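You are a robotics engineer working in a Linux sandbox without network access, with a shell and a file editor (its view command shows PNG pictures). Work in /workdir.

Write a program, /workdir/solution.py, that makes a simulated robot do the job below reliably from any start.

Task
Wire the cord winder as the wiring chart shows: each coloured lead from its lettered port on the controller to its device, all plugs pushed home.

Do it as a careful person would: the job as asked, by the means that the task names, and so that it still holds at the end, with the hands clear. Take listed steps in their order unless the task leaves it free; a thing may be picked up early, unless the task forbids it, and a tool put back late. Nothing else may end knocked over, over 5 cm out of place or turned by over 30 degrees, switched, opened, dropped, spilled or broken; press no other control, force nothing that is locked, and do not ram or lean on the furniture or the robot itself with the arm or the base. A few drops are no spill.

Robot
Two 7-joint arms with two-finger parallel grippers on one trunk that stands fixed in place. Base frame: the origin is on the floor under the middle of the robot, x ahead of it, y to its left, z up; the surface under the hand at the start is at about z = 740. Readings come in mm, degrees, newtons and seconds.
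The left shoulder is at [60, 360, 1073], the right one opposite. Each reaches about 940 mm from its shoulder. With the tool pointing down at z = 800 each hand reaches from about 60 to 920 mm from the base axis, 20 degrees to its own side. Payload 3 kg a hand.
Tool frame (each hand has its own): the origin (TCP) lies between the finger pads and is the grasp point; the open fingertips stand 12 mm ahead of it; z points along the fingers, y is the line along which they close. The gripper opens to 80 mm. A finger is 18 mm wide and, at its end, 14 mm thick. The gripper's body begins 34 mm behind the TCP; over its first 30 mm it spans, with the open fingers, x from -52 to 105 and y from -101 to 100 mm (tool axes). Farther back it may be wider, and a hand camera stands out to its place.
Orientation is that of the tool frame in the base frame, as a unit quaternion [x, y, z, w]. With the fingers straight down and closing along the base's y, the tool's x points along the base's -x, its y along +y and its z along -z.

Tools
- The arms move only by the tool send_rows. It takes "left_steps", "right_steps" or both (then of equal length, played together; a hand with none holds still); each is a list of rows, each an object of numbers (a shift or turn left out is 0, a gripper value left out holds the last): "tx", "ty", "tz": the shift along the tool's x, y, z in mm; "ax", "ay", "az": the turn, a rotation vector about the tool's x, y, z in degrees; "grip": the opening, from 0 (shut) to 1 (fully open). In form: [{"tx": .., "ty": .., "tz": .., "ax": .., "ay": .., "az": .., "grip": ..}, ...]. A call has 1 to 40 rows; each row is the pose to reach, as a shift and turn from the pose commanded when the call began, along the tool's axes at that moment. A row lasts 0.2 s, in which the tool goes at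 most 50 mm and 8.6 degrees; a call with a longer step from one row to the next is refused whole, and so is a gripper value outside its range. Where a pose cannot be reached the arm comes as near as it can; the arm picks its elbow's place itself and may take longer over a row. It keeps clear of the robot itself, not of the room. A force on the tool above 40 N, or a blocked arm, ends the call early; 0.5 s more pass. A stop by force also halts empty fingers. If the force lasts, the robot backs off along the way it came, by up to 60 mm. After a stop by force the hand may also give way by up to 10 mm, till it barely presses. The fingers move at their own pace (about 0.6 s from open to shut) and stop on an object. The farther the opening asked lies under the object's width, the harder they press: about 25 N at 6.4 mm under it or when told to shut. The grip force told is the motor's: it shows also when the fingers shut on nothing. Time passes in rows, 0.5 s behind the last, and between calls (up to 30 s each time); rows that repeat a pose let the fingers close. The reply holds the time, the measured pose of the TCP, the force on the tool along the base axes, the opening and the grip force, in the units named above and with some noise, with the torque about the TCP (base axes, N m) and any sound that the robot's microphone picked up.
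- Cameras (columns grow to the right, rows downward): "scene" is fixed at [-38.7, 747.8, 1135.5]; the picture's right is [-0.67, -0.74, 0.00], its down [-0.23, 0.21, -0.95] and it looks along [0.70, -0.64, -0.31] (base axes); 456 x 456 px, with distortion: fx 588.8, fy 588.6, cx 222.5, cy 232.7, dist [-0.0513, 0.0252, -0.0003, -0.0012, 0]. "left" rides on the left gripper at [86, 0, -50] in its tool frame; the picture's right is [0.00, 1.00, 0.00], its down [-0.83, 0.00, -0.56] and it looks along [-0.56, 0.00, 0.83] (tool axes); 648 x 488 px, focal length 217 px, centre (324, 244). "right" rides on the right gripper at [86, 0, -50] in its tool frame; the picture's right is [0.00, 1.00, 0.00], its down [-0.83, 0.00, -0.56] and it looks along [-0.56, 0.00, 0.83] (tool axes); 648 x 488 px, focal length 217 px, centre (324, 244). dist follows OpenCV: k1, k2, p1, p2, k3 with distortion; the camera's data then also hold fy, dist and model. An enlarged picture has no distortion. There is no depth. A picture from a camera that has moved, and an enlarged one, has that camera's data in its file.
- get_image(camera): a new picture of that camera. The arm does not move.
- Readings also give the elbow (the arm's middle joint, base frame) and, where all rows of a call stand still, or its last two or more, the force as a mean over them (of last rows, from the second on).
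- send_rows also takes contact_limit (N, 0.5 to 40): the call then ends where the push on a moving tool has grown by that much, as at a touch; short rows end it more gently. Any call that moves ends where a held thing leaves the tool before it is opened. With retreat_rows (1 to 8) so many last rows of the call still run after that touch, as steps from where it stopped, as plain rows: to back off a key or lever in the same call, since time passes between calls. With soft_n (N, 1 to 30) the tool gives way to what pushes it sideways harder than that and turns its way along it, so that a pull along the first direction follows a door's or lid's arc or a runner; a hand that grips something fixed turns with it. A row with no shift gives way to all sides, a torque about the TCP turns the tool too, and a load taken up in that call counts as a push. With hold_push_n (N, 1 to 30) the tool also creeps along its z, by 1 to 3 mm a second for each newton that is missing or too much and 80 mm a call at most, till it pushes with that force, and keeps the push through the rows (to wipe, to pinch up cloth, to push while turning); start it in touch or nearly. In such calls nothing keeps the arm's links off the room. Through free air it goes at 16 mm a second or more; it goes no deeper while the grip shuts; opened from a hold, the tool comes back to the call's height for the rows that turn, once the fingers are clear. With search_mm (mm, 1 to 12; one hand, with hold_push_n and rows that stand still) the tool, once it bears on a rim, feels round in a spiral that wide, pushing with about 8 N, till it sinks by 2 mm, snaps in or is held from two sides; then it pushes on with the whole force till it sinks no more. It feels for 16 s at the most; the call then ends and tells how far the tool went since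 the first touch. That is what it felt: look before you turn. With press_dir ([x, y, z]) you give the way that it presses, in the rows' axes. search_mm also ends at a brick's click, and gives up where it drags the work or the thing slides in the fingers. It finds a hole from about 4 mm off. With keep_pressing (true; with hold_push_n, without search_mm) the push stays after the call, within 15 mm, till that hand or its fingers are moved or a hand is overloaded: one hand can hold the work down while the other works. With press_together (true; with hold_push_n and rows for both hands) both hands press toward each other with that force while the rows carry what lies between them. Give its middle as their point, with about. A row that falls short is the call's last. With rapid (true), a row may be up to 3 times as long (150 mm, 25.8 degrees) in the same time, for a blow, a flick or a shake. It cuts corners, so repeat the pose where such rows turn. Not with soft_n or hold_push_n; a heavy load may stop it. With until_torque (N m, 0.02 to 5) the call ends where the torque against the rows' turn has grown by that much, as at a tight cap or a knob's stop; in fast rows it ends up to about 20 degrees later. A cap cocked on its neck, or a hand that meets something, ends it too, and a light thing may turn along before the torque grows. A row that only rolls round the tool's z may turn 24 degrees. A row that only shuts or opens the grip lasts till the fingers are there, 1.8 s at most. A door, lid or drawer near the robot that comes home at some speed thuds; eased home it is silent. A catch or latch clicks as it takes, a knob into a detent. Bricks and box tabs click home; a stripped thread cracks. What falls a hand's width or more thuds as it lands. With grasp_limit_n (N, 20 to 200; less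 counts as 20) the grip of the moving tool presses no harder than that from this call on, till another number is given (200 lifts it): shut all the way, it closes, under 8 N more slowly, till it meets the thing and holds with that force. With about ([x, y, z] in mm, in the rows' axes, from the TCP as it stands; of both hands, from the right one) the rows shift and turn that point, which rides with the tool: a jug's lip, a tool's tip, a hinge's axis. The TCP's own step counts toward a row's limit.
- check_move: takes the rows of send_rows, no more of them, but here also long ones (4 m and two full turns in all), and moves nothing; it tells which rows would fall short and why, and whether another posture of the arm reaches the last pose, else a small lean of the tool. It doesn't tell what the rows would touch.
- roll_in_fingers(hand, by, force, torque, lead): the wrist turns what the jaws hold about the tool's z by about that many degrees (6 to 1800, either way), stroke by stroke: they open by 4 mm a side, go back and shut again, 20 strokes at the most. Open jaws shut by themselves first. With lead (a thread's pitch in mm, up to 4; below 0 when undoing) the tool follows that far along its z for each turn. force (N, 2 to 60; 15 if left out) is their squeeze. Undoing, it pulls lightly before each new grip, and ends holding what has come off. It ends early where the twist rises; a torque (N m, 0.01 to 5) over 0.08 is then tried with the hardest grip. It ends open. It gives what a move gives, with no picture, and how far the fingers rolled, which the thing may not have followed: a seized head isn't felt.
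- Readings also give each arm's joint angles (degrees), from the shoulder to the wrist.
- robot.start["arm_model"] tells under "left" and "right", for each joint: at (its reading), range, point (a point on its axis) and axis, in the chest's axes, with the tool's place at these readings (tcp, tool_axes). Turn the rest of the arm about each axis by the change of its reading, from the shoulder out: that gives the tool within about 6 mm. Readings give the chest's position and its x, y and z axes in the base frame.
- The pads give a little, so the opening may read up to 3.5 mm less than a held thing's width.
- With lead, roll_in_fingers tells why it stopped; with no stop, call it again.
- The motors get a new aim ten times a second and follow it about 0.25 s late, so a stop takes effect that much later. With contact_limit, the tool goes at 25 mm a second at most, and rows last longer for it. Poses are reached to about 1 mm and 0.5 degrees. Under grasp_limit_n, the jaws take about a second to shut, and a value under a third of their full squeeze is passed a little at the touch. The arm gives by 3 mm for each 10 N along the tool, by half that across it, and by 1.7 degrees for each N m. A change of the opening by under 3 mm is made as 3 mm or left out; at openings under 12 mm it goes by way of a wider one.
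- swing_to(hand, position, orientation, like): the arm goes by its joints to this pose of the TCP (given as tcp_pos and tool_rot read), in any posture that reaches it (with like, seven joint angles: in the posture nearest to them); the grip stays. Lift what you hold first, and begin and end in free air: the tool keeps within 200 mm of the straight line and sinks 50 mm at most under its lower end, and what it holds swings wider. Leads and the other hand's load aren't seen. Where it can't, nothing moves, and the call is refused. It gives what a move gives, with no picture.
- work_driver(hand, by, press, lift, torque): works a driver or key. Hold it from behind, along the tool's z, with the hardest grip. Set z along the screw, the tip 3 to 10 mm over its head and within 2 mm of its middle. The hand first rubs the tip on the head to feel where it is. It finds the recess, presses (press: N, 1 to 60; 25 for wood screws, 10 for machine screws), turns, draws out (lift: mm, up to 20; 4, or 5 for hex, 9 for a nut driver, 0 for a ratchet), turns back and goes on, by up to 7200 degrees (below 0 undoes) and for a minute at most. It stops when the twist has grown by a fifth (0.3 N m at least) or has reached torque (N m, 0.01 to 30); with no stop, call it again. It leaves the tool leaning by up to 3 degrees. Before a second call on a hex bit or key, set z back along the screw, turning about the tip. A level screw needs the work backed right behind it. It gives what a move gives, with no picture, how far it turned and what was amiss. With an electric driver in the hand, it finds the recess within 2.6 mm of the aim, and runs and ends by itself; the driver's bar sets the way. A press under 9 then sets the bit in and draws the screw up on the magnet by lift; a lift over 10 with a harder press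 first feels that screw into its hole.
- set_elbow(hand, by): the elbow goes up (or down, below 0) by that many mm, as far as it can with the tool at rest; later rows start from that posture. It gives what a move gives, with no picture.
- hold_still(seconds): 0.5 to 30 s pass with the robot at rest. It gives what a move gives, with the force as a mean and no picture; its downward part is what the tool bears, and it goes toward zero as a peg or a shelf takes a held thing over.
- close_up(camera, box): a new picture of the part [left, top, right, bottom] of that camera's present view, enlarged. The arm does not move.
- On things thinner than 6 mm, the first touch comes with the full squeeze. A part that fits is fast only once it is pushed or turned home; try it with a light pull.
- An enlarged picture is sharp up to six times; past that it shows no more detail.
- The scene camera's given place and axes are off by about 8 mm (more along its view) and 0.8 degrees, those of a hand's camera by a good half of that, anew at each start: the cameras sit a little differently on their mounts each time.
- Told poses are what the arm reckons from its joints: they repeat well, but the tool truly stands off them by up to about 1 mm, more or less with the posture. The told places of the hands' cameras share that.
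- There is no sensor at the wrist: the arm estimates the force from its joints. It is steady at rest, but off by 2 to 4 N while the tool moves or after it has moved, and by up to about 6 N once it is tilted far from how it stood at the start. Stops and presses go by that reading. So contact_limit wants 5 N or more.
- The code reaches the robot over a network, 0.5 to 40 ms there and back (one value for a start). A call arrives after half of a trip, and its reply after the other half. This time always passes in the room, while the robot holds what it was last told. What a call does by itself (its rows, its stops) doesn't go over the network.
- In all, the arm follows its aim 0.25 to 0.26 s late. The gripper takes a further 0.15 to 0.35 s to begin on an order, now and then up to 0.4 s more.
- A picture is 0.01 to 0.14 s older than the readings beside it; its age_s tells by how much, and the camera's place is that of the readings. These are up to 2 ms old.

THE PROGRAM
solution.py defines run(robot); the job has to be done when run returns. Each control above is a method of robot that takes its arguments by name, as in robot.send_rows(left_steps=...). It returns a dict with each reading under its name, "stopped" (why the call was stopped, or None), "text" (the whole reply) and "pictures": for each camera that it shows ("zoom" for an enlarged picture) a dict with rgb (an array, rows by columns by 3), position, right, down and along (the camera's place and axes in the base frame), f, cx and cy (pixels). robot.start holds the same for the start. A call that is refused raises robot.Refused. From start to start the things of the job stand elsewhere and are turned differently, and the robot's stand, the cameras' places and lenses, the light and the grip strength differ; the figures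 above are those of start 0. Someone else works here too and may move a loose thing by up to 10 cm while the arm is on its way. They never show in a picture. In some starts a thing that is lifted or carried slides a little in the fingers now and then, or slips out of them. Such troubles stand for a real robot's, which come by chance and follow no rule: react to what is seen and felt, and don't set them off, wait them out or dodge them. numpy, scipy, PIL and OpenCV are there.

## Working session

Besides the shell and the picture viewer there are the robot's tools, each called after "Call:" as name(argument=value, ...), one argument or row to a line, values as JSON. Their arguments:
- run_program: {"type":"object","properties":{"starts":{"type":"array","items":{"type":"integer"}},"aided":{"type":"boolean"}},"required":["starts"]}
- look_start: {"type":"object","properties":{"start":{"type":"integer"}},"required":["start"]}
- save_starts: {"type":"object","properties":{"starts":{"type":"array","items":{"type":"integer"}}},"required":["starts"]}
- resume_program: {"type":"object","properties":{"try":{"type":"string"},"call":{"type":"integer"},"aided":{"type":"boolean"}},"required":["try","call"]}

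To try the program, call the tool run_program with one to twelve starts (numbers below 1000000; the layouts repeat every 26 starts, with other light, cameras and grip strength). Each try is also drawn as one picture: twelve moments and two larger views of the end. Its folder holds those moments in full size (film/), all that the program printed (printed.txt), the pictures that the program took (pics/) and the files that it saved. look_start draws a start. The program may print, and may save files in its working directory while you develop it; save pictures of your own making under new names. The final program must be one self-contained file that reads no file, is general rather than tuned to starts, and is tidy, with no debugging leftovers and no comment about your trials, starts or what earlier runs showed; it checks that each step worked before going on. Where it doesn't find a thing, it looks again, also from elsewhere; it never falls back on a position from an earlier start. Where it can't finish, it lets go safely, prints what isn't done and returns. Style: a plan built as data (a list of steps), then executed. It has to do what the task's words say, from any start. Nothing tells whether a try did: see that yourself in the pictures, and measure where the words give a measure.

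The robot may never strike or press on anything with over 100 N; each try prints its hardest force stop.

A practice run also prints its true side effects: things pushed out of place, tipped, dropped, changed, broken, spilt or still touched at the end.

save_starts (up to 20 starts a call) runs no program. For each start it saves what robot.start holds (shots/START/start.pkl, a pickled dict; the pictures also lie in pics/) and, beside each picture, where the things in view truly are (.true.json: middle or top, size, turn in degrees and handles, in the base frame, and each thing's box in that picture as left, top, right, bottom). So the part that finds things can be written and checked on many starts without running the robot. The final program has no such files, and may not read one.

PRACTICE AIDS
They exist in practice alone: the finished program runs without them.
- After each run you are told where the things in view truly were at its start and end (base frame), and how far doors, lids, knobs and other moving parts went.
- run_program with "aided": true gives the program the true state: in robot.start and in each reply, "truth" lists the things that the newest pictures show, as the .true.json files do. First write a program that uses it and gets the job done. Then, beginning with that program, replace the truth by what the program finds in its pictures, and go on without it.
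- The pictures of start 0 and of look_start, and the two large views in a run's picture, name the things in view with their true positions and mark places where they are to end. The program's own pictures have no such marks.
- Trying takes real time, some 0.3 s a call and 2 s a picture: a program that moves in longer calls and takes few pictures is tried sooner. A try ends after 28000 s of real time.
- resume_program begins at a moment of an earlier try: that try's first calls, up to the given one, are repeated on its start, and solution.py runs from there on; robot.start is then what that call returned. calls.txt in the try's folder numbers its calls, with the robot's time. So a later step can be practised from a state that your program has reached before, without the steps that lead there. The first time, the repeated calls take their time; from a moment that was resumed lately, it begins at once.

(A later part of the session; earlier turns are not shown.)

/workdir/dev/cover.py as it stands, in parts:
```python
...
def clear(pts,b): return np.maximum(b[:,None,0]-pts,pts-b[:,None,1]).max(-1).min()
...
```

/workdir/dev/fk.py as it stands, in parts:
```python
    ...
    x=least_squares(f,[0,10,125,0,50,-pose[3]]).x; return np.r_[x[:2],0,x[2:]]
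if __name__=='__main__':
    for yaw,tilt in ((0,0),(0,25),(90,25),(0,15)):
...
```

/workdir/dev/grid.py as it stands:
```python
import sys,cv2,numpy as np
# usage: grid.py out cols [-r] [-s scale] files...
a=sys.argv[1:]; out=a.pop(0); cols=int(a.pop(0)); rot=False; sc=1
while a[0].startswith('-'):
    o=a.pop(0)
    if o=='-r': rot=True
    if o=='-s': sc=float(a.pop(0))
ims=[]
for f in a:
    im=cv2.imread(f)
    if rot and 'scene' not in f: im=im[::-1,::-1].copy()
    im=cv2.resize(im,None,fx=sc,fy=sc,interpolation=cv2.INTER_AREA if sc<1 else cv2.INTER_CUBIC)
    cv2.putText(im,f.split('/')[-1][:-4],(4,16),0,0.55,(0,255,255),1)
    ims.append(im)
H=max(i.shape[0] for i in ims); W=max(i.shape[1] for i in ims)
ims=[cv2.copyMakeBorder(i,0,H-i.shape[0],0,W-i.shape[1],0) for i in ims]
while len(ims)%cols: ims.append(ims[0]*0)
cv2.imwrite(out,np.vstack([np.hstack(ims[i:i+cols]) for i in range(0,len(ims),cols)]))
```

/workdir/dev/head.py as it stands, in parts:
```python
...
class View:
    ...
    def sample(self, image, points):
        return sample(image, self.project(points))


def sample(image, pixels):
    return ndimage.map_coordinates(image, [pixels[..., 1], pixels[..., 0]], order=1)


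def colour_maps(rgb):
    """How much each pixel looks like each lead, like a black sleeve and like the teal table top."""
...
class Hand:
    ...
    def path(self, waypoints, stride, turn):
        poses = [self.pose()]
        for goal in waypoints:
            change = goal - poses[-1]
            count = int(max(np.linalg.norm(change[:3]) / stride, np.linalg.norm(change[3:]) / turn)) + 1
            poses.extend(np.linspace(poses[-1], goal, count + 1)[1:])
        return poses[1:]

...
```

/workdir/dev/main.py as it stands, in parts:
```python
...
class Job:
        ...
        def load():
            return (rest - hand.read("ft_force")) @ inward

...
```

Call:
run_program(
  starts=[208,209,210,211],
  aided=true,
)

```text
start 208: the program ran to its end; ended at 28 s after 24 calls; force stops 0; side effects: none; picture: runs/035_start208/film.png
truly, at the start (base frame, mm): red lead middle [635.0, 146.0, 743.0]; red plug middle [626.0, 423.0, 747.0], turned 2.0 degrees; red plug middle [673.0, -124.0, 748.0], turned -144.0 degrees; blue lead middle [548.0, 95.0, 743.0]; blue plug middle [550.0, 382.0, 747.0], turned 1.0 degrees; blue plug middle [544.0, -194.0, 747.0], turned 1.0 degrees; yellow lead middle [618.0, 48.0, 744.0]; yellow plug middle [586.0, 323.0, 747.0], turned -174.0 degrees; yellow plug middle [654.0, -227.0, 747.0], turned 9.0 degrees; white lead middle [491.0, 153.0, 743.0]; white plug middle [492.0, 441.0, 747.0], turned 1.0 degrees; white plug middle [489.0, -135.0, 747.0], turned 175.0 degrees
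truly, at the end (base frame, mm): red lead middle [635.0, 146.0, 743.0]; red plug middle [626.0, 423.0, 747.0], turned 2.0 degrees; red plug middle [673.0, -124.0, 748.0], turned -144.0 degrees; blue lead middle [548.0, 95.0, 743.0]; blue plug middle [550.0, 382.0, 747.0], turned 1.0 degrees; yellow lead middle [618.0, 48.0, 744.0]; yellow plug middle [586.0, 323.0, 747.0], turned -174.0 degrees; yellow plug middle [654.0, -227.0, 747.0], turned 9.0 degrees; white lead middle [491.0, 153.0, 743.0]; white plug middle [492.0, 441.0, 747.0], turned 1.0 degrees; white plug middle [489.0, -135.0, 747.0], turned 175.0 degrees; wiring chart middle [889.0, 154.0, 873.0], turned -94.0 degrees; red bobbin middle [577.0, -529.0, 766.0], turned -90.0 degrees; red bobbin middle [657.0, -529.0, 766.0], turned -90.0 degrees; white bobbin middle [657.0, -597.0, 766.0], turned -90.0 degrees

start 209: the program ran to its end; ended at 28 s after 25 calls; force stops 0; side effects: none; picture: runs/035_start209/film.png
truly, at the start (base frame, mm): red lead middle [735.0, -126.0, 744.0]; red plug middle [769.0, 147.0, 747.0], turned -176.0 degrees; red plug middle [697.0, -401.0, 747.0], turned -7.0 degrees; blue lead middle [750.0, 7.0, 743.0]; blue plug middle [751.0, 293.0, 747.0], turned 0.0 degrees; blue plug middle [746.0, -279.0, 747.0], turned 2.0 degrees; yellow lead middle [695.0, -42.0, 743.0]; yellow plug middle [709.0, 236.0, 747.0], turned 3.0 degrees; yellow plug middle [681.0, -319.0, 747.0], turned -1.0 degrees; white lead middle [613.0, -68.0, 743.0]; white plug middle [631.0, 219.0, 747.0], turned -3.0 degrees; white plug middle [594.0, -356.0, 747.0], turned 171.0 degrees
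truly, at the end (base frame, mm): red lead middle [735.0, -126.0, 744.0]; red plug middle [769.0, 147.0, 747.0], turned -176.0 degrees; red plug middle [697.0, -401.0, 747.0], turned -7.0 degrees; blue lead middle [750.0, 7.0, 743.0]; blue plug middle [751.0, 293.0, 747.0], turned 0.0 degrees; blue plug middle [746.0, -279.0, 747.0], turned 2.0 degrees; yellow lead middle [695.0, -42.0, 743.0]; yellow plug middle [709.0, 236.0, 747.0], turned 3.0 degrees; yellow plug middle [681.0, -319.0, 747.0], turned -1.0 degrees; white lead middle [613.0, -68.0, 743.0]; white plug middle [631.0, 219.0, 747.0], turned -3.0 degrees; white plug middle [594.0, -356.0, 747.0], turned 171.0 degrees; red bobbin middle [677.0, -679.0, 766.0], turned -90.0 degrees; red bobbin middle [757.0, -679.0, 766.0], turned -90.0 degrees; wiring chart middle [1018.0, -126.0, 873.0], turned -99.0 degrees; gold bobbin middle [677.0, -747.0, 766.0], turned -90.0 degrees

start 210: the program ran to its end; ended at 28 s after 26 calls; force stops 0; side effects: none; picture: runs/035_start210/film.png
truly, at the start (base frame, mm): red lead middle [630.0, -143.0, 743.0]; red plug middle [623.0, 134.0, 747.0], turned -6.0 degrees; red plug middle [644.0, -420.0, 747.0], turned -178.0 degrees; blue lead middle [549.0, -129.0, 743.0]; blue plug middle [558.0, 159.0, 747.0], turned 0.0 degrees; blue plug middle [539.0, -417.0, 747.0], turned 0.0 degrees; yellow lead middle [644.0, 76.0, 744.0]; yellow plug middle [685.0, 351.0, 747.0], turned 171.0 degrees; yellow plug middle [599.0, -198.0, 747.0], turned -10.0 degrees; white lead middle [501.0, 60.0, 743.0]; white plug middle [491.0, 348.0, 747.0], turned 3.0 degrees; white plug middle [510.0, -228.0, 747.0], turned 177.0 degrees; red bobbin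 middle [577.0, -679.0, 766.0], turned -90.0 degrees
truly, at the end (base frame, mm): red lead middle [630.0, -143.0, 743.0]; red plug middle [623.0, 134.0, 747.0], turned -6.0 degrees; red plug middle [644.0, -420.0, 747.0], turned -178.0 degrees; blue lead middle [549.0, -129.0, 743.0]; blue plug middle [558.0, 159.0, 747.0], turned 0.0 degrees; blue plug middle [539.0, -417.0, 747.0], turned 0.0 degrees; yellow lead middle [644.0, 76.0, 744.0]; yellow plug middle [685.0, 351.0, 747.0], turned 171.0 degrees; yellow plug middle [599.0, -198.0, 747.0], turned -10.0 degrees; white lead middle [501.0, 60.0, 743.0]; white plug middle [491.0, 348.0, 747.0], turned 3.0 degrees; white plug middle [510.0, -228.0, 747.0], turned 177.0 degrees; wiring chart middle [892.0, -28.0, 873.0], turned -90.0 degrees; red bobbin middle [577.0, -679.0, 766.0], turned -90.0 degrees; red bobbin middle [657.0, -679.0, 766.0], turned -90.0 degrees; gold bobbin middle [577.0, -747.0, 766.0], turned -90.0 degrees

start 211: the program ran to its end; ended at 26 s after 23 calls; force stops 0; side effects: none; picture: runs/035_start211/film.png
truly, at the start (base frame, mm): red lead middle [620.0, -177.0, 743.0]; red plug middle [641.0, 100.0, 747.0], turned -4.0 degrees; red plug middle [599.0, -454.0, 747.0], turned 175.0 degrees; blue lead middle [529.0, -118.0, 744.0]; blue plug middle [522.0, 167.0, 747.0], turned -1.0 degrees; blue plug middle [536.0, -404.0, 747.0], turned -179.0 degrees; yellow lead middle [579.0, -58.0, 743.0]; yellow plug middle [572.0, 220.0, 747.0], turned 10.0 degrees; yellow plug middle [588.0, -335.0, 747.0], turned 3.0 degrees; white lead middle [518.0, 41.0, 744.0]; white plug middle [552.0, 326.0, 747.0], turned -6.0 degrees; white plug middle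 [494.0, -240.0, 747.0], turned -169.0 degrees
truly, at the end (base frame, mm): red lead middle [620.0, -177.0, 743.0]; red plug middle [641.0, 100.0, 747.0], turned -4.0 degrees; red plug middle [599.0, -454.0, 747.0], turned 175.0 degrees; blue lead middle [529.0, -118.0, 744.0]; blue plug middle [522.0, 167.0, 747.0], turned -1.0 degrees; yellow lead middle [579.0, -58.0, 743.0]; yellow plug middle [572.0, 220.0, 747.0], turned 10.0 degrees; yellow plug middle [588.0, -335.0, 747.0], turned 3.0 degrees; white lead middle [518.0, 41.0, 744.0]; white plug middle [552.0, 326.0, 747.0], turned -6.0 degrees; wiring chart middle [921.0, -31.0, 873.0], turned -81.0 degrees; red bobbin middle [657.0, -679.0, 766.0], turned -90.0 degrees; white bobbin middle [657.0, -747.0, 766.0], turned -90.0 degrees
```

```bash
cd /workdir && cat runs/035_start2*/log.txt; python dev/grid.py dev/g.png 3 -r -s 0.75 runs/035_start2*/pics/*zoom*.png
```

```text
right [  2.9  16.9  40.1 112.8 -57.   39.3  80.6]
right [ -4.3  15.5  34.  120.3 -61.4  26.6  77.6]
left [-21.8  -1.4  41.1 138.  -46.5  14.   62.1]
right [  2.1  14.9  21.2 114.9 -45.6  24.4  58.7]
right [ -4.8  19.5  16.6 115.9 -46.2  14.5  51. ]
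left [ 14.4  23.9  18.4 103.8 -51.1  31.2  69.4]
right [-18.5  -0.1  43.9 133.2 -45.4  20.   64.8]
right [-30.5   6.6  42.5 133.7 -56.6  12.4  62.9]
left [  1.1  12.4  35.6 120.6 -57.2  31.1  79.7]
right [-15.    0.   40.5 133.  -44.1  20.2  63.3]
right [-20.5   5.6  32.4 133.9 -55.4  11.3  62.7]
left [  2.   12.2  34.9 120.5 -56.3  31.6  79.1]
```

View /workdir/dev/g.png

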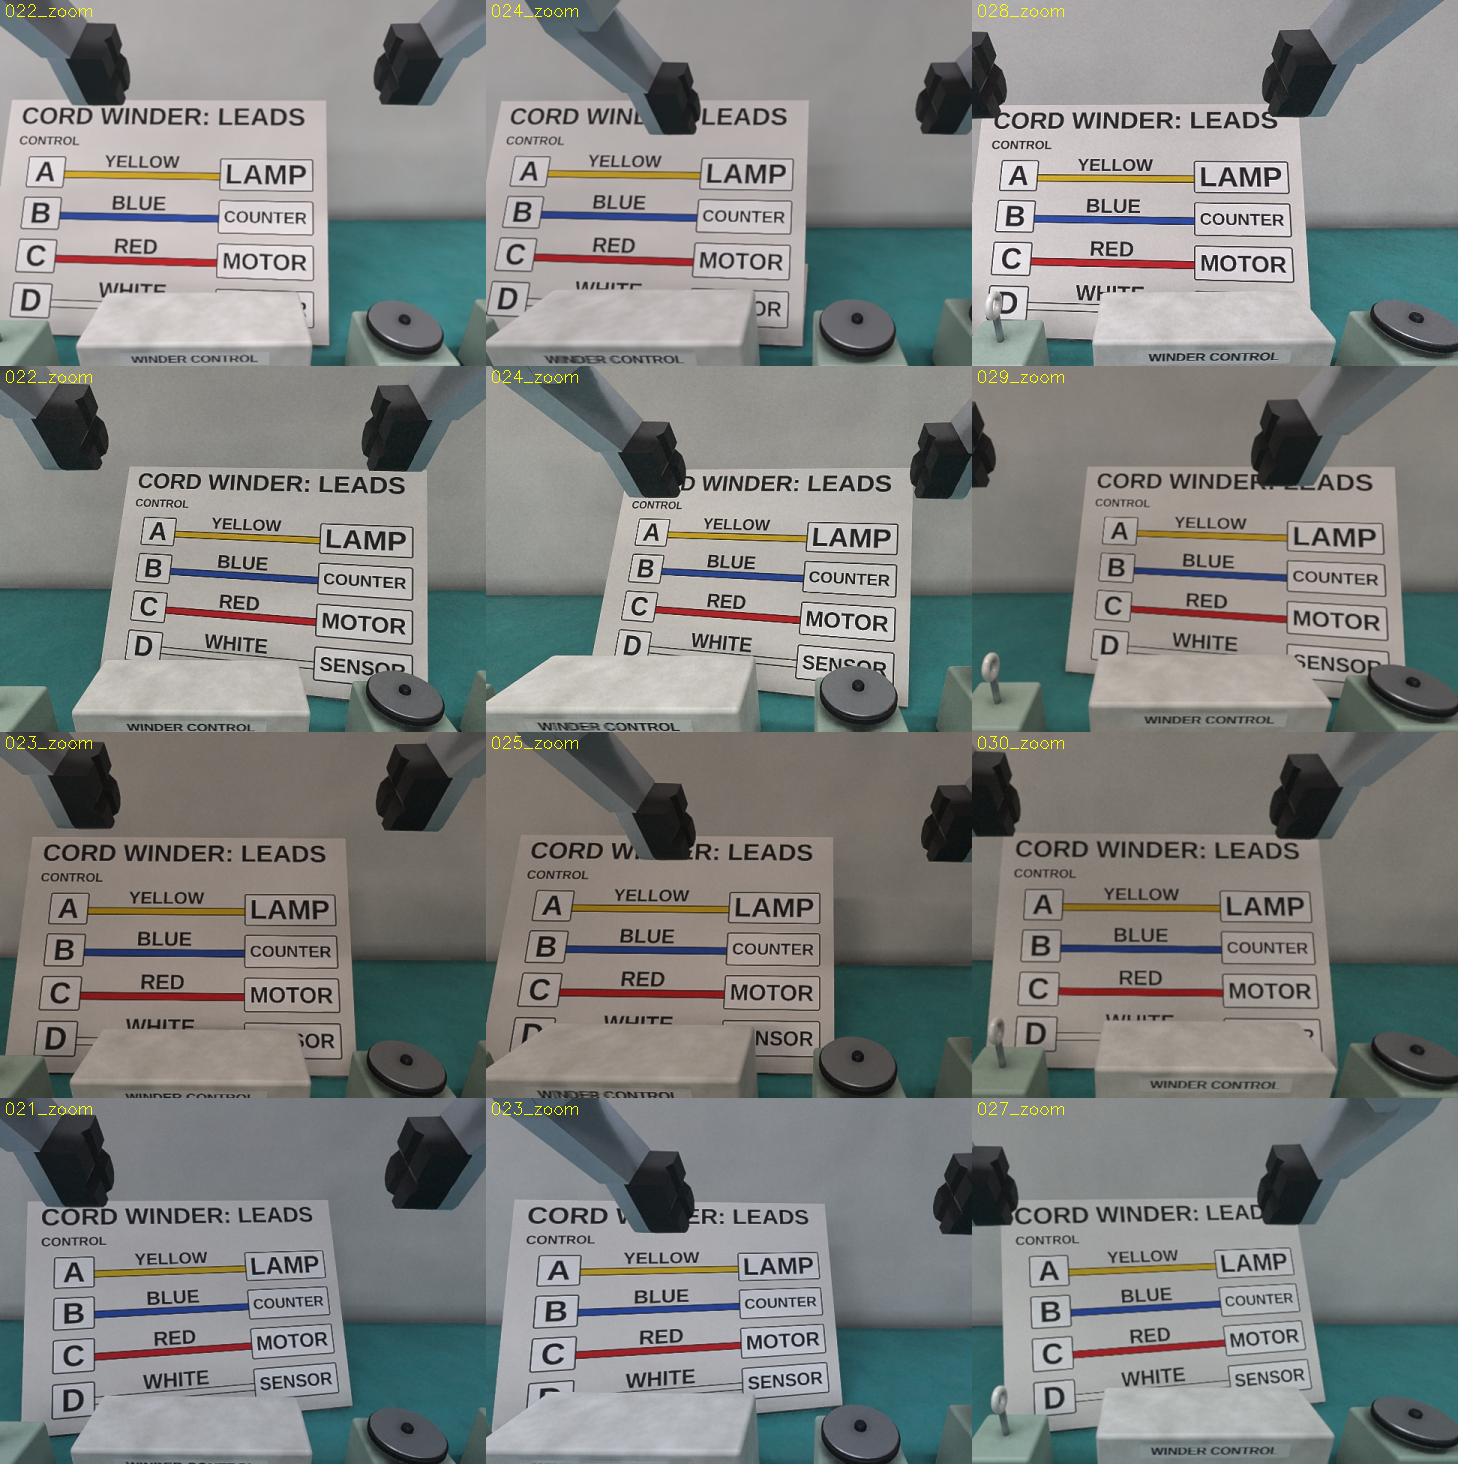

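```bash
cd /workdir && cat > dev/chart.py <<'E'
import sys, glob, pickle
sys.path.insert(0, "dev")
from head import *
PORTS, DEVICES = ("A", "B", "C", "D"), ("lamp", "sensor", "counter", "motor")
DEBUG = []

def ink_pattern(ink):
    """Lettering cropped, squeezed to a fixed size and scaled so that two patterns multiply to their likeness."""
    x, y, w, h = cv2.boundingRect(ink.astype(np.uint8))
    pattern = cv2.resize(ink[y:y + h, x:x + w].astype(np.float32), (64, 16), interpolation=cv2.INTER_AREA)
    pattern = ndimage.gaussian_filter(pattern, 1).ravel() - pattern.mean()
    return pattern / (np.linalg.norm(pattern) + 1e-6)


def read_label(ink, origin, bar, first, last, words):
    """Which of the words stands in line with a bar, between `first` and `last` bar lengths from its origin."""
    along, down = np.meshgrid(np.arange(first, last, 0.004), np.arange(-0.09, 0.09, 0.004))
    patterns = []
    for slant in np.arange(-0.3, 0.31, 0.06):
        strip = sample(ink, origin + (along + slant * down)[..., None] * bar + down[..., None] * [-bar[1], bar[0]])
        labels, _ = ndimage.label(ndimage.binary_opening(strip > 0.5, np.ones((3, 3))))
        letters = np.isin(labels, np.setdiff1d(labels[len(labels) // 2], labels[[0, -1]]))
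        if letters.any():
            patterns.append(ink_pattern(letters))
        if abs(slant) < 0.01: DEBUG.append(np.vstack([strip * 255, letters * 255]).astype(np.uint8))
    printed = [ink_pattern(cv2.putText(np.zeros((80, 400), np.uint8), word.upper(), (10, 60),
                                       cv2.FONT_HERSHEY_SIMPLEX, 2, 1, 7)) for word in words]
    likeness = (np.array(patterns).reshape(-1, 1024) @ np.array(printed).T).max(0, initial=0)
    return words[likeness.argmax()], np.sort(likeness)[::-1][:2].round(2).tolist()


def read_chart(rgb):
    rgb = rgb[::-1, ::-1]
    grey = cv2.GaussianBlur(rgb.mean(2), None, 0.6)
    ink = 1 - grey / np.maximum(cv2.morphologyEx(grey, cv2.MORPH_CLOSE, np.ones((13, 13))), 20) + 0.15
    maps, rows = colour_maps(rgb), []
    for lead in ("red", "yellow", "blue"):
        outlines, _ = cv2.findContours((maps[lead] > 0.5).astype(np.uint8), cv2.RETR_LIST, cv2.CHAIN_APPROX_NONE)
        bars = [line[:, 0] for line in outlines if len(line) > 150 and min(cv2.minAreaRect(line)[1]) < len(line) / 20]
        if not bars:
            return None
        bar = max(bars, key=len)
        left, right = (np.array([x, np.polyval(np.polyfit(*bar.T, 1), x)]) for x in (bar[:, 0].min(), bar[:, 0].max()))
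        rows.append((read_label(ink, left, right - left, -0.25, -0.01, PORTS), lead, read_label(ink, left, right - left, 1.02, 1.7, DEVICES)))
    return rows

if __name__ == "__main__":
    ims = []
    for f in sys.argv[1:]:
        for v in pickle.load(open(f, "rb")):
            DEBUG.clear()
            print(f.split("/")[1], read_chart(v["rgb"].astype(np.float32)))
            if len(DEBUG) == 6: ims.append(np.hstack(DEBUG))
    ims = ims[:24]
    if len(ims) % 2: ims.append(ims[0] * 0)
    cv2.imwrite("dev/g.png", np.hstack([np.vstack(ims[::2]), np.vstack(ims[1::2])]))
E
python -c "import cv2, PIL; print(cv2.__version__, PIL.__version__)"; python dev/chart.py runs/035_*/chart.pkl
```

```text
4.12.0 12.3.0
035_start208 [(('C', [0.9200000166893005, 0.5899999737739563]), 'red', ('motor', [0.8899999856948853, 0.14000000059604645])), (('A', [0.8299999833106995, 0.019999999552965164]), 'yellow', ('lamp', [0.6299999952316284, 0.18000000715255737])), (('B', [0.8899999856948853, 0.6800000071525574]), 'blue', ('counter', [0.49000000953674316, 0.23999999463558197]))]
035_start208 [(('C', [0.9300000071525574, 0.550000011920929]), 'red', ('motor', [0.9100000262260437, 0.10000000149011612])), (('A', [0.8399999737739563, 0.0]), 'yellow', ('lamp', [0.6299999952316284, 0.1899999976158142])), (('B', [0.8600000143051147, 0.6200000047683716]), 'blue', ('counter', [0.5899999737739563, 0.25999999046325684]))]
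035_start208 [(('C', [0.9599999785423279, 0.5899999737739563]), 'red', ('motor', [0.8799999952316284, 0.09000000357627869])), (('A', [0.8700000047683716, 0.0]), 'yellow', ('lamp', [0.6100000143051147, 0.23999999463558197])), (('B', [0.8799999952316284, 0.6600000262260437]), 'blue', ('counter', [0.8399999737739563, 0.1599999964237213]))]
035_start209 [(('C', [0.949999988079071, 0.6100000143051147]), 'red', ('motor', [0.9300000071525574, 0.07999999821186066])), (('A', [0.9200000166893005, 0.0]), 'yellow', ('lamp', [0.75, 0.15000000596046448])), (('B', [0.7799999713897705, 0.5899999737739563]), 'blue', ('counter', [0.8299999833106995, 0.2199999988079071]))]
035_start209 [(('C', [0.949999988079071, 0.6200000047683716]), 'red', ('motor', [0.9100000262260437, 0.10000000149011612])), (('A', [0.8500000238418579, 0.0]), 'yellow', ('lamp', [0.75, 0.1599999964237213])), (('B', [0.8700000047683716, 0.6399999856948853]), 'blue', ('counter', [0.8500000238418579, 0.14000000059604645]))]
035_start209 [(('C', [0.949999988079071, 0.6100000143051147]), 'red', ('motor', [0.9200000166893005, 0.10999999940395355])), (('A', [0.8700000047683716, 0.0]), 'yellow', ('lamp', [0.7300000190734863, 0.1899999976158142])), (('B', [0.9100000262260437, 0.699999988079071]), 'blue', ('counter', [0.6600000262260437, 0.23999999463558197]))]
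035_start210 [(('C', [0.949999988079071, 0.5899999737739563]), 'red', ('motor', [0.8999999761581421, 0.14000000059604645])), (('A', [0.8399999737739563, 0.0]), 'yellow', ('lamp', [0.6399999856948853, 0.18000000715255737])), (('B', [0.8600000143051147, 0.6299999952316284]), 'blue', ('counter', [0.7599999904632568, 0.20000000298023224]))]
035_start210 [(('C', [0.949999988079071, 0.5899999737739563]), 'red', ('motor', [0.9200000166893005, 0.1599999964237213])), (('A', [0.8999999761581421, 0.0]), 'yellow', ('lamp', [0.6499999761581421, 0.1599999964237213])), (('B', [0.8899999856948853, 0.6800000071525574]), 'blue', ('counter', [0.6899999976158142, 0.27000001072883606]))]
035_start210 [(('C', [0.9300000071525574, 0.5899999737739563]), 'red', ('motor', [0.8899999856948853, 0.12999999523162842])), (('A', [0.800000011920929, 0.03999999910593033]), 'yellow', ('lamp', [0.6200000047683716, 0.1899999976158142])), (('B', [0.9100000262260437, 0.6899999976158142]), 'blue', ('counter', [0.5699999928474426, 0.30000001192092896]))]
035_start211 [(('C', [0.9700000286102295, 0.6100000143051147]), 'red', ('motor', [0.8600000143051147, 0.18000000715255737])), (('A', [0.8799999952316284, 0.0]), 'yellow', ('lamp', [0.5299999713897705, 0.20000000298023224])), (('B', [0.8799999952316284, 0.6800000071525574]), 'blue', ('counter', [0.7400000095367432, 0.28999999165534973]))]
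035_start211 [(('C', [0.9700000286102295, 0.5799999833106995]), 'red', ('motor', [0.8199999928474426, 0.18000000715255737])), (('A', [0.8700000047683716, 0.0]), 'yellow', ('lamp', [0.5299999713897705, 0.18000000715255737])), (('B', [0.8700000047683716, 0.6399999856948853]), 'blue', ('counter', [0.5400000214576721, 0.3799999952316284]))]
035_start211 [(('C', [0.949999988079071, 0.5899999737739563]), 'red', ('motor', [0.8399999737739563, 0.18000000715255737])), (('A', [0.8799999952316284, 0.019999999552965164]), 'yellow', ('lamp', [0.5199999809265137, 0.1899999976158142])), (('B', [0.8899999856948853, 0.6800000071525574]), 'blue', ('counter', [0.46000000834465027, 0.3700000047683716]))]
```

View /workdir/dev/g.png

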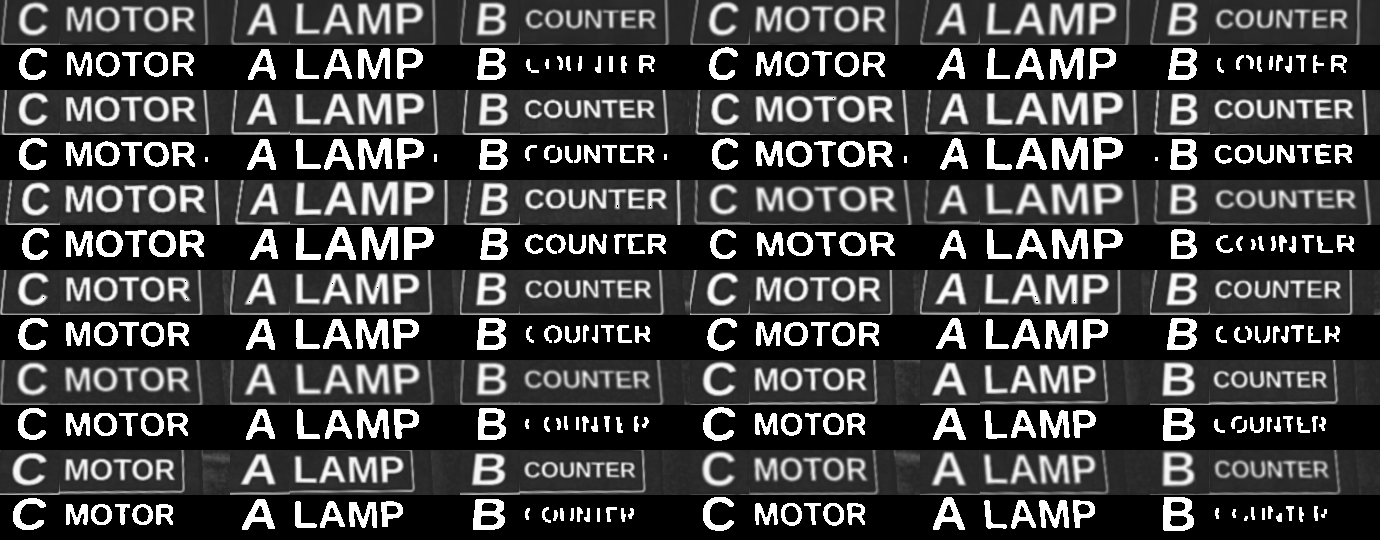

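```bash
cd /workdir && cat > dev/chart.py <<'E'
import sys, glob, pickle, time
sys.path.insert(0, "dev")
from head import *
PORTS, DEVICES = ("A", "B", "C", "D"), ("lamp", "sensor", "counter", "motor")


def lettering(word, width, height):
    """A word in bold capitals of the given size, with a blank margin."""
    ink = cv2.putText(np.zeros((80, 400), np.uint8), word.upper(), (10, 60), cv2.FONT_HERSHEY_SIMPLEX, 2, 255, 8)
    x, y, w, h = cv2.boundingRect(ink)
    ink = cv2.resize(ink[y:y + h, x:x + w], (width, height), interpolation=cv2.INTER_AREA)
    return ndimage.gaussian_filter(np.pad(ink, 3).astype(np.float32), 1)


def read_label(ink, left, right, stretch, words, widths):
    """Which word stands in line with a bar, over a stretch of that line; the bar is 200 units long."""
    unit = (right - left) / 200
    along, down = np.meshgrid(np.arange(*stretch), np.arange(-20, 21))
    strips = np.vstack([sample(ink, left + (along + slant * down)[..., None] * unit + down[..., None] * [-unit[1], unit[0]])
                        for slant in np.arange(-0.3, 0.31, 0.1)])
    scores = [max(cv2.matchTemplate(strips, lettering(word, width, height), cv2.TM_CCOEFF_NORMED).max()
                  for width in widths for height in range(12, 30, 2)) for word in words]
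    return words[np.argmax(scores)], " ".join("%.2f" % s for s in sorted(scores)[::-1][:2])


def read_chart(rgb):
    rgb = rgb[::-1, ::-1]
    ink = ndimage.gaussian_filter(-rgb.mean(2), 0.8)
    maps, rows = colour_maps(rgb), []
    for lead in ("red", "yellow", "blue"):
        outlines, _ = cv2.findContours((maps[lead] > 0.5).astype(np.uint8), cv2.RETR_LIST, cv2.CHAIN_APPROX_NONE)
        bars = [line[:, 0] for line in outlines if len(line) > 150 and min(cv2.minAreaRect(line)[1]) < len(line) / 20]
        if not bars:
            return None
        bar = max(bars, key=len)
        left, right = (np.array([x, np.polyval(np.polyfit(*bar.T, 1), x)]) for x in (bar[:, 0].min(), bar[:, 0].max()))
        rows.append((read_label(ink, left, right, (-48, 0), PORTS, range(17, 30, 2)), lead, read_label(ink, left, right, (200, 350), DEVICES, range(84, 130, 3))))
    return rows

if __name__ == "__main__":
    for f in sys.argv[1:]:
        for v in pickle.load(open(f, "rb")):
            t = time.time()
            print(f.split("/")[1], read_chart(v["rgb"].astype(np.float32)), round(time.time() - t, 1))
E
python dev/chart.py runs/035_*/chart.pkl
```

```text
035_start208 [(('C', '0.96 0.77'), 'red', ('motor', '0.89 0.44')), (('A', '0.95 0.63'), 'yellow', ('lamp', '0.83 0.47')), (('B', '0.94 0.84'), 'blue', ('counter', '0.87 0.54'))] 1.7
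035_start208 [(('C', '0.96 0.77'), 'red', ('motor', '0.90 0.42')), (('A', '0.95 0.62'), 'yellow', ('lamp', '0.85 0.47')), (('B', '0.95 0.84'), 'blue', ('counter', '0.89 0.54'))] 1.6
035_start208 [(('C', '0.96 0.77'), 'red', ('motor', '0.90 0.44')), (('A', '0.94 0.62'), 'yellow', ('lamp', '0.85 0.48')), (('B', '0.94 0.85'), 'blue', ('counter', '0.88 0.56'))] 1.8
035_start209 [(('C', '0.95 0.78'), 'red', ('motor', '0.91 0.47')), (('A', '0.93 0.62'), 'yellow', ('lamp', '0.86 0.46')), (('B', '0.95 0.85'), 'blue', ('counter', '0.87 0.57'))] 1.8
035_start209 [(('C', '0.97 0.78'), 'red', ('motor', '0.90 0.46')), (('A', '0.95 0.63'), 'yellow', ('lamp', '0.87 0.47')), (('B', '0.95 0.85'), 'blue', ('counter', '0.86 0.56'))] 1.7
035_start209 [(('C', '0.94 0.78'), 'red', ('motor', '0.93 0.48')), (('A', '0.94 0.61'), 'yellow', ('lamp', '0.86 0.48')), (('B', '0.94 0.84'), 'blue', ('counter', '0.88 0.58'))] 1.6
035_start210 [(('C', '0.96 0.78'), 'red', ('motor', '0.90 0.43')), (('A', '0.95 0.62'), 'yellow', ('lamp', '0.84 0.48')), (('B', '0.95 0.84'), 'blue', ('counter', '0.87 0.56'))] 1.6
035_start210 [(('C', '0.95 0.77'), 'red', ('motor', '0.88 0.44')), (('A', '0.94 0.61'), 'yellow', ('lamp', '0.84 0.48')), (('B', '0.94 0.84'), 'blue', ('counter', '0.87 0.54'))] 1.5
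035_start210 [(('C', '0.96 0.78'), 'red', ('motor', '0.93 0.45')), (('A', '0.93 0.62'), 'yellow', ('lamp', '0.84 0.48')), (('B', '0.96 0.83'), 'blue', ('counter', '0.92 0.56'))] 1.6
035_start211 [(('C', '0.96 0.77'), 'red', ('motor', '0.91 0.46')), (('A', '0.94 0.63'), 'yellow', ('lamp', '0.80 0.46')), (('B', '0.93 0.85'), 'blue', ('counter', '0.93 0.53'))] 1.6
035_start211 [(('C', '0.96 0.77'), 'red', ('motor', '0.90 0.49')), (('A', '0.95 0.62'), 'yellow', ('lamp', '0.81 0.47')), (('B', '0.94 0.84'), 'blue', ('counter', '0.91 0.54'))] 1.5
035_start211 [(('C', '0.96 0.78'), 'red', ('motor', '0.91 0.47')), (('A', '0.95 0.63'), 'yellow', ('lamp', '0.81 0.47')), (('B', '0.95 0.85'), 'blue', ('counter', '0.93 0.54'))] 1.6
```

```bash
cd /workdir && grep -n -B7 -A3 "SETBACK" runs/034_start125/log.txt | cut -c1-200; ls runs/034_start125/*.jpg | tr '\n' ' '
```

```text
144-   option counter 2.0 {} ['red']
145-   across red {'blue': np.True_}
146-   option motor 6.0 {'blue': np.True_} ['blue']
147-== counter blue [ 605.6 -291.2  747.5] -92 0.99 1.7 None of 2 t 434.6 [] ['red'] j3 [43.0, -24.0]
148-shift red [ 601.5 -115.9  747.5] -98 to [ 536.  -115.7  747.5] -83 [90. 15.  0.]
149-down right red seen [ 601.2 -117.   747.5] -97 0.98 1.7 crowded True touched False [0.6 1.1 2.4 0.1 0.5]
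150-pinch width 0.0
151:SETBACK connect counter the red plug is not between the fingers
152-   option counter 3.5 {} ['red']
153-   across red {'blue': np.True_}
154-   option motor 6.0 {'blue': np.True_} ['blue']
155-== counter blue [ 611.5 -296.5  747.5] -94 0.98 1.6 None of 2 t 460.6 [] ['red'] j3 [43.0, -21.0]
156-shift red [ 600.2 -108.6  747.5] -94 to [ 536.  -108.4  747.5] -79 [90. 15.  0.]
157-down right red seen [ 599.3 -109.3  747.5] -96 0.97 1.7 crowded True touched True [0.4 0.6 3.2 0.4 0.2]
158-pinch width 9.6
159:SETBACK connect counter the red plug is not between the fingers
160-   option counter 5.0 {} ['red']
161-   across red {'blue': np.True_}
162-   option motor 6.0 {'blue': np.True_} ['blue']
runs/034_start125/aim03_A.jpg runs/034_start125/aim08_C.jpg runs/034_start125/aim13_B.jpg runs/034_start125/aim16_D.jpg runs/034_start125/aim19_sensor.jpg runs/034_start125/aim22_lamp.jpg runs/034_start125/aim44_motor.jpg runs/034_start125/aim47_counter.jpg runs/034_start125/map02_A.jpg runs/034_start125/map05_C.jpg runs/034_start125/map07_C.jpg runs/034_start125/map10_B.jpg runs/034_start125/map12_B.jpg runs/034_start125/map15_D.jpg runs/034_start125/map18_sensor.jpg runs/034_start125/map21_lamp.jpg runs/034_start125/map25_counter.jpg runs/034_start125/map28_counter.jpg runs/034_start125/map31_counter.jpg runs/034_start125/map34_motor.jpg runs/034_start125/map37_motor.jpg runs/034_start125/map40_motor.jpg runs/034_start125/map43_motor.jpg runs/034_start125/map46_counter.jpg 
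```

```bash
cd /workdir && sed -n 160,200p runs/034_start125/log.txt | cut -c1-170; grep -nE "^ *(2[6-9][0-9]|3[0-2][0-9])\b" runs/034_start125/calls.txt | grep -i close_up | cut -c1-120; ls runs/034_start125/pics/*zoom.png | tail -42 | tr '\n' ' '
```

```text
   option counter 5.0 {} ['red']
   across red {'blue': np.True_}
   option motor 6.0 {'blue': np.True_} ['blue']
== counter blue [ 616.2 -307.7  747.5] -89 0.97 1.7 None of 4 t 483.6 [] [] j3 [43.0, -21.0]
shift blue [ 616.2 -307.7  747.5] -89 to [ 565.5 -307.6  747.5] -89 [90. 15.  0.]
down right blue seen [ 614.5 -308.8  747.5] -89 0.99 1.7 crowded True touched False [-0.1  0.2 -0.1  0.1 -0.1]
pinch width 29.1
   option counter 5.0 {} ['red']
   option motor 2.0 {} ['blue']
== motor red [ 600.2 -115.7  747.5] -89 0.92 1.5 None of 2 t 510.0 [] ['blue'] j3 [43.0, -24.0]
shift blue [ 563.8 -307.7  747.5] -88 to [ 523.5 -307.6  747.5] -88 [90. 15.  0.]
down right blue seen [ 562.5 -307.7  747.5] -88 0.99 1.7 crowded True touched False [-0.  -0.4  0.1  0.1  0.5]
pinch width 29.1
   option counter 5.0 {} ['red']
   option motor 2.0 {} ['blue']
== motor red [ 600.2 -120.   747.5] -79 0.95 1.4 None of 2 t 534.6 [] ['blue'] j3 [43.0, -31.0]
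shift blue [ 524.9 -307.1  747.5] -88 to [ 565.5 -307.2  747.5] -88 [90. 15.  0.]
down right blue seen [ 523.4 -307.7  747.5] -89 0.99 1.7 crowded True touched False [-0.3 -0.6  0.2 -0.2 -0.2]
pinch width 29.1
   option counter 5.0 {} ['red']
   option motor 2.0 {} ['blue']
== motor red [ 601.4 -120.5  747.5] -78 0.95 1.4 None of 3 t 561.0 [] [] j3 [43.0, -32.0]
shift red [ 601.4 -120.5  747.5] -78 to [ 505.9 -140.3  747.5] -78 [90. 15.  0.]
down right red seen [ 600.1 -121.9  747.5] -78 0.99 1.7 crowded True touched False [-0.1  0.5  0.4 -0.  -0.1]
pinch width 29.2
   option counter 5.0 {} ['red']
   option motor 2.0 {} ['blue']
== motor red [ 507.7 -142.   747.5] -102 0.93 1.4 right of 3 t 588.4 [] [] j3 [43.0, -41.0]
   cables beside 0.000 at ends 0.024
down right red seen [ 506.  -143.2  747.5] -102 0.77 1.3 crowded False touched False [-0.   0.2  0.  -0.3  0. ]
grasp width 13.5 38.2
aim motor rear [-0.7  0.  -0.2] pitch 0.25 clarity 0.87 0.64 holes [array([-0. , -0.4, -0.6])]
enter depth 2.0 [-8.  -0.1 -0.6  0.2 -0.5] [-7.6 -0.8  0.2] 
   drive 9.0 [-7.5 -0.  -0.5] [-9.  -2.6 -0.5] False 
   drive 10.9 [-6.8  0.2 -0.5] [-10.9  -2.6   0. ] False 
   drive 15.0 [-5.7  0.3 -0.4] [-15.   -4.2   0.6] False 
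   drive 18.1 [-5.3  0.3 -0.4] [-18.1  -2.3   1.8] False 
   drive 19.2 [-5.3  0.3 -0.4] [-19.2  -2.5   0.6] False 
   drive 17.0 [-2.6  0.1 -0.2] [-17.   -1.3  -1. ] True 
   drive 16.8 [-1.5  0.1 -0.2] [-16.8  -2.5  -2.2] True 
   drive 20.6 [-1.4 -0.  -0.2] [-20.6  -1.   -1.4] True 
262:262 415.4 s close_up
280:280 436.5 s close_up
281:281 436.6 s close_up
287:287 440.6 s close_up
297:297 462.8 s close_up
298:298 462.9 s close_up
304:304 466.9 s close_up
313:313 485.9 s close_up
314:314 486.0 s close_up
320:320 489.6 s close_up
runs/034_start125/pics/198_zoom.png runs/034_start125/pics/203_zoom.png runs/034_start125/pics/212_zoom.png runs/034_start125/pics/244_zoom.png runs/034_start125/pics/249_zoom.png runs/034_start125/pics/257_zoom.png runs/034_start125/pics/286_zoom.png runs/034_start125/pics/290_zoom.png runs/034_start125/pics/298_zoom.png runs/034_start125/pics/317_zoom.png runs/034_start125/pics/318_zoom.png runs/034_start125/pics/324_zoom.png runs/034_start125/pics/335_zoom.png runs/034_start125/pics/336_zoom.png runs/034_start125/pics/342_zoom.png runs/034_start125/pics/352_zoom.png runs/034_start125/pics/353_zoom.png runs/034_start125/pics/359_zoom.png runs/034_start125/pics/371_zoom.png runs/034_start125/pics/372_zoom.png runs/034_start125/pics/378_zoom.png runs/034_start125/pics/389_zoom.png runs/034_start125/pics/390_zoom.png runs/034_start125/pics/397_zoom.png runs/034_start125/pics/408_zoom.png runs/034_start125/pics/409_zoom.png runs/034_start125/pics/416_zoom.png runs/034_start125/pics/427_zoom.png runs/034_start125/pics/428_zoom.png runs/034_start125/pics/433_zoom.png runs/034_start125/pics/440_zoom.png runs/034_start125/pics/461_zoom.png runs/034_start125/pics/465_zoom.png runs/034_start125/pics/473_zoom.png runs/034_start125/pics/499_zoom.png runs/034_start125/pics/500_zoom.png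 runs/034_start125/pics/501_zoom.png runs/034_start125/pics/502_zoom.png runs/034_start125/pics/503_zoom.png runs/034_start125/pics/504_zoom.png runs/034_start125/pics/505_zoom.png runs/034_start125/pics/506_zoom.png 
```

```bash
cd /workdir && P=runs/034_start125/pics; python dev/grid.py dev/g.png 3 -r -s 0.7 $P/318_zoom.png $P/324_zoom.png $P/336_zoom.png $P/342_zoom.png $P/353_zoom.png $P/416_zoom.png
```

```text
(no output)
```

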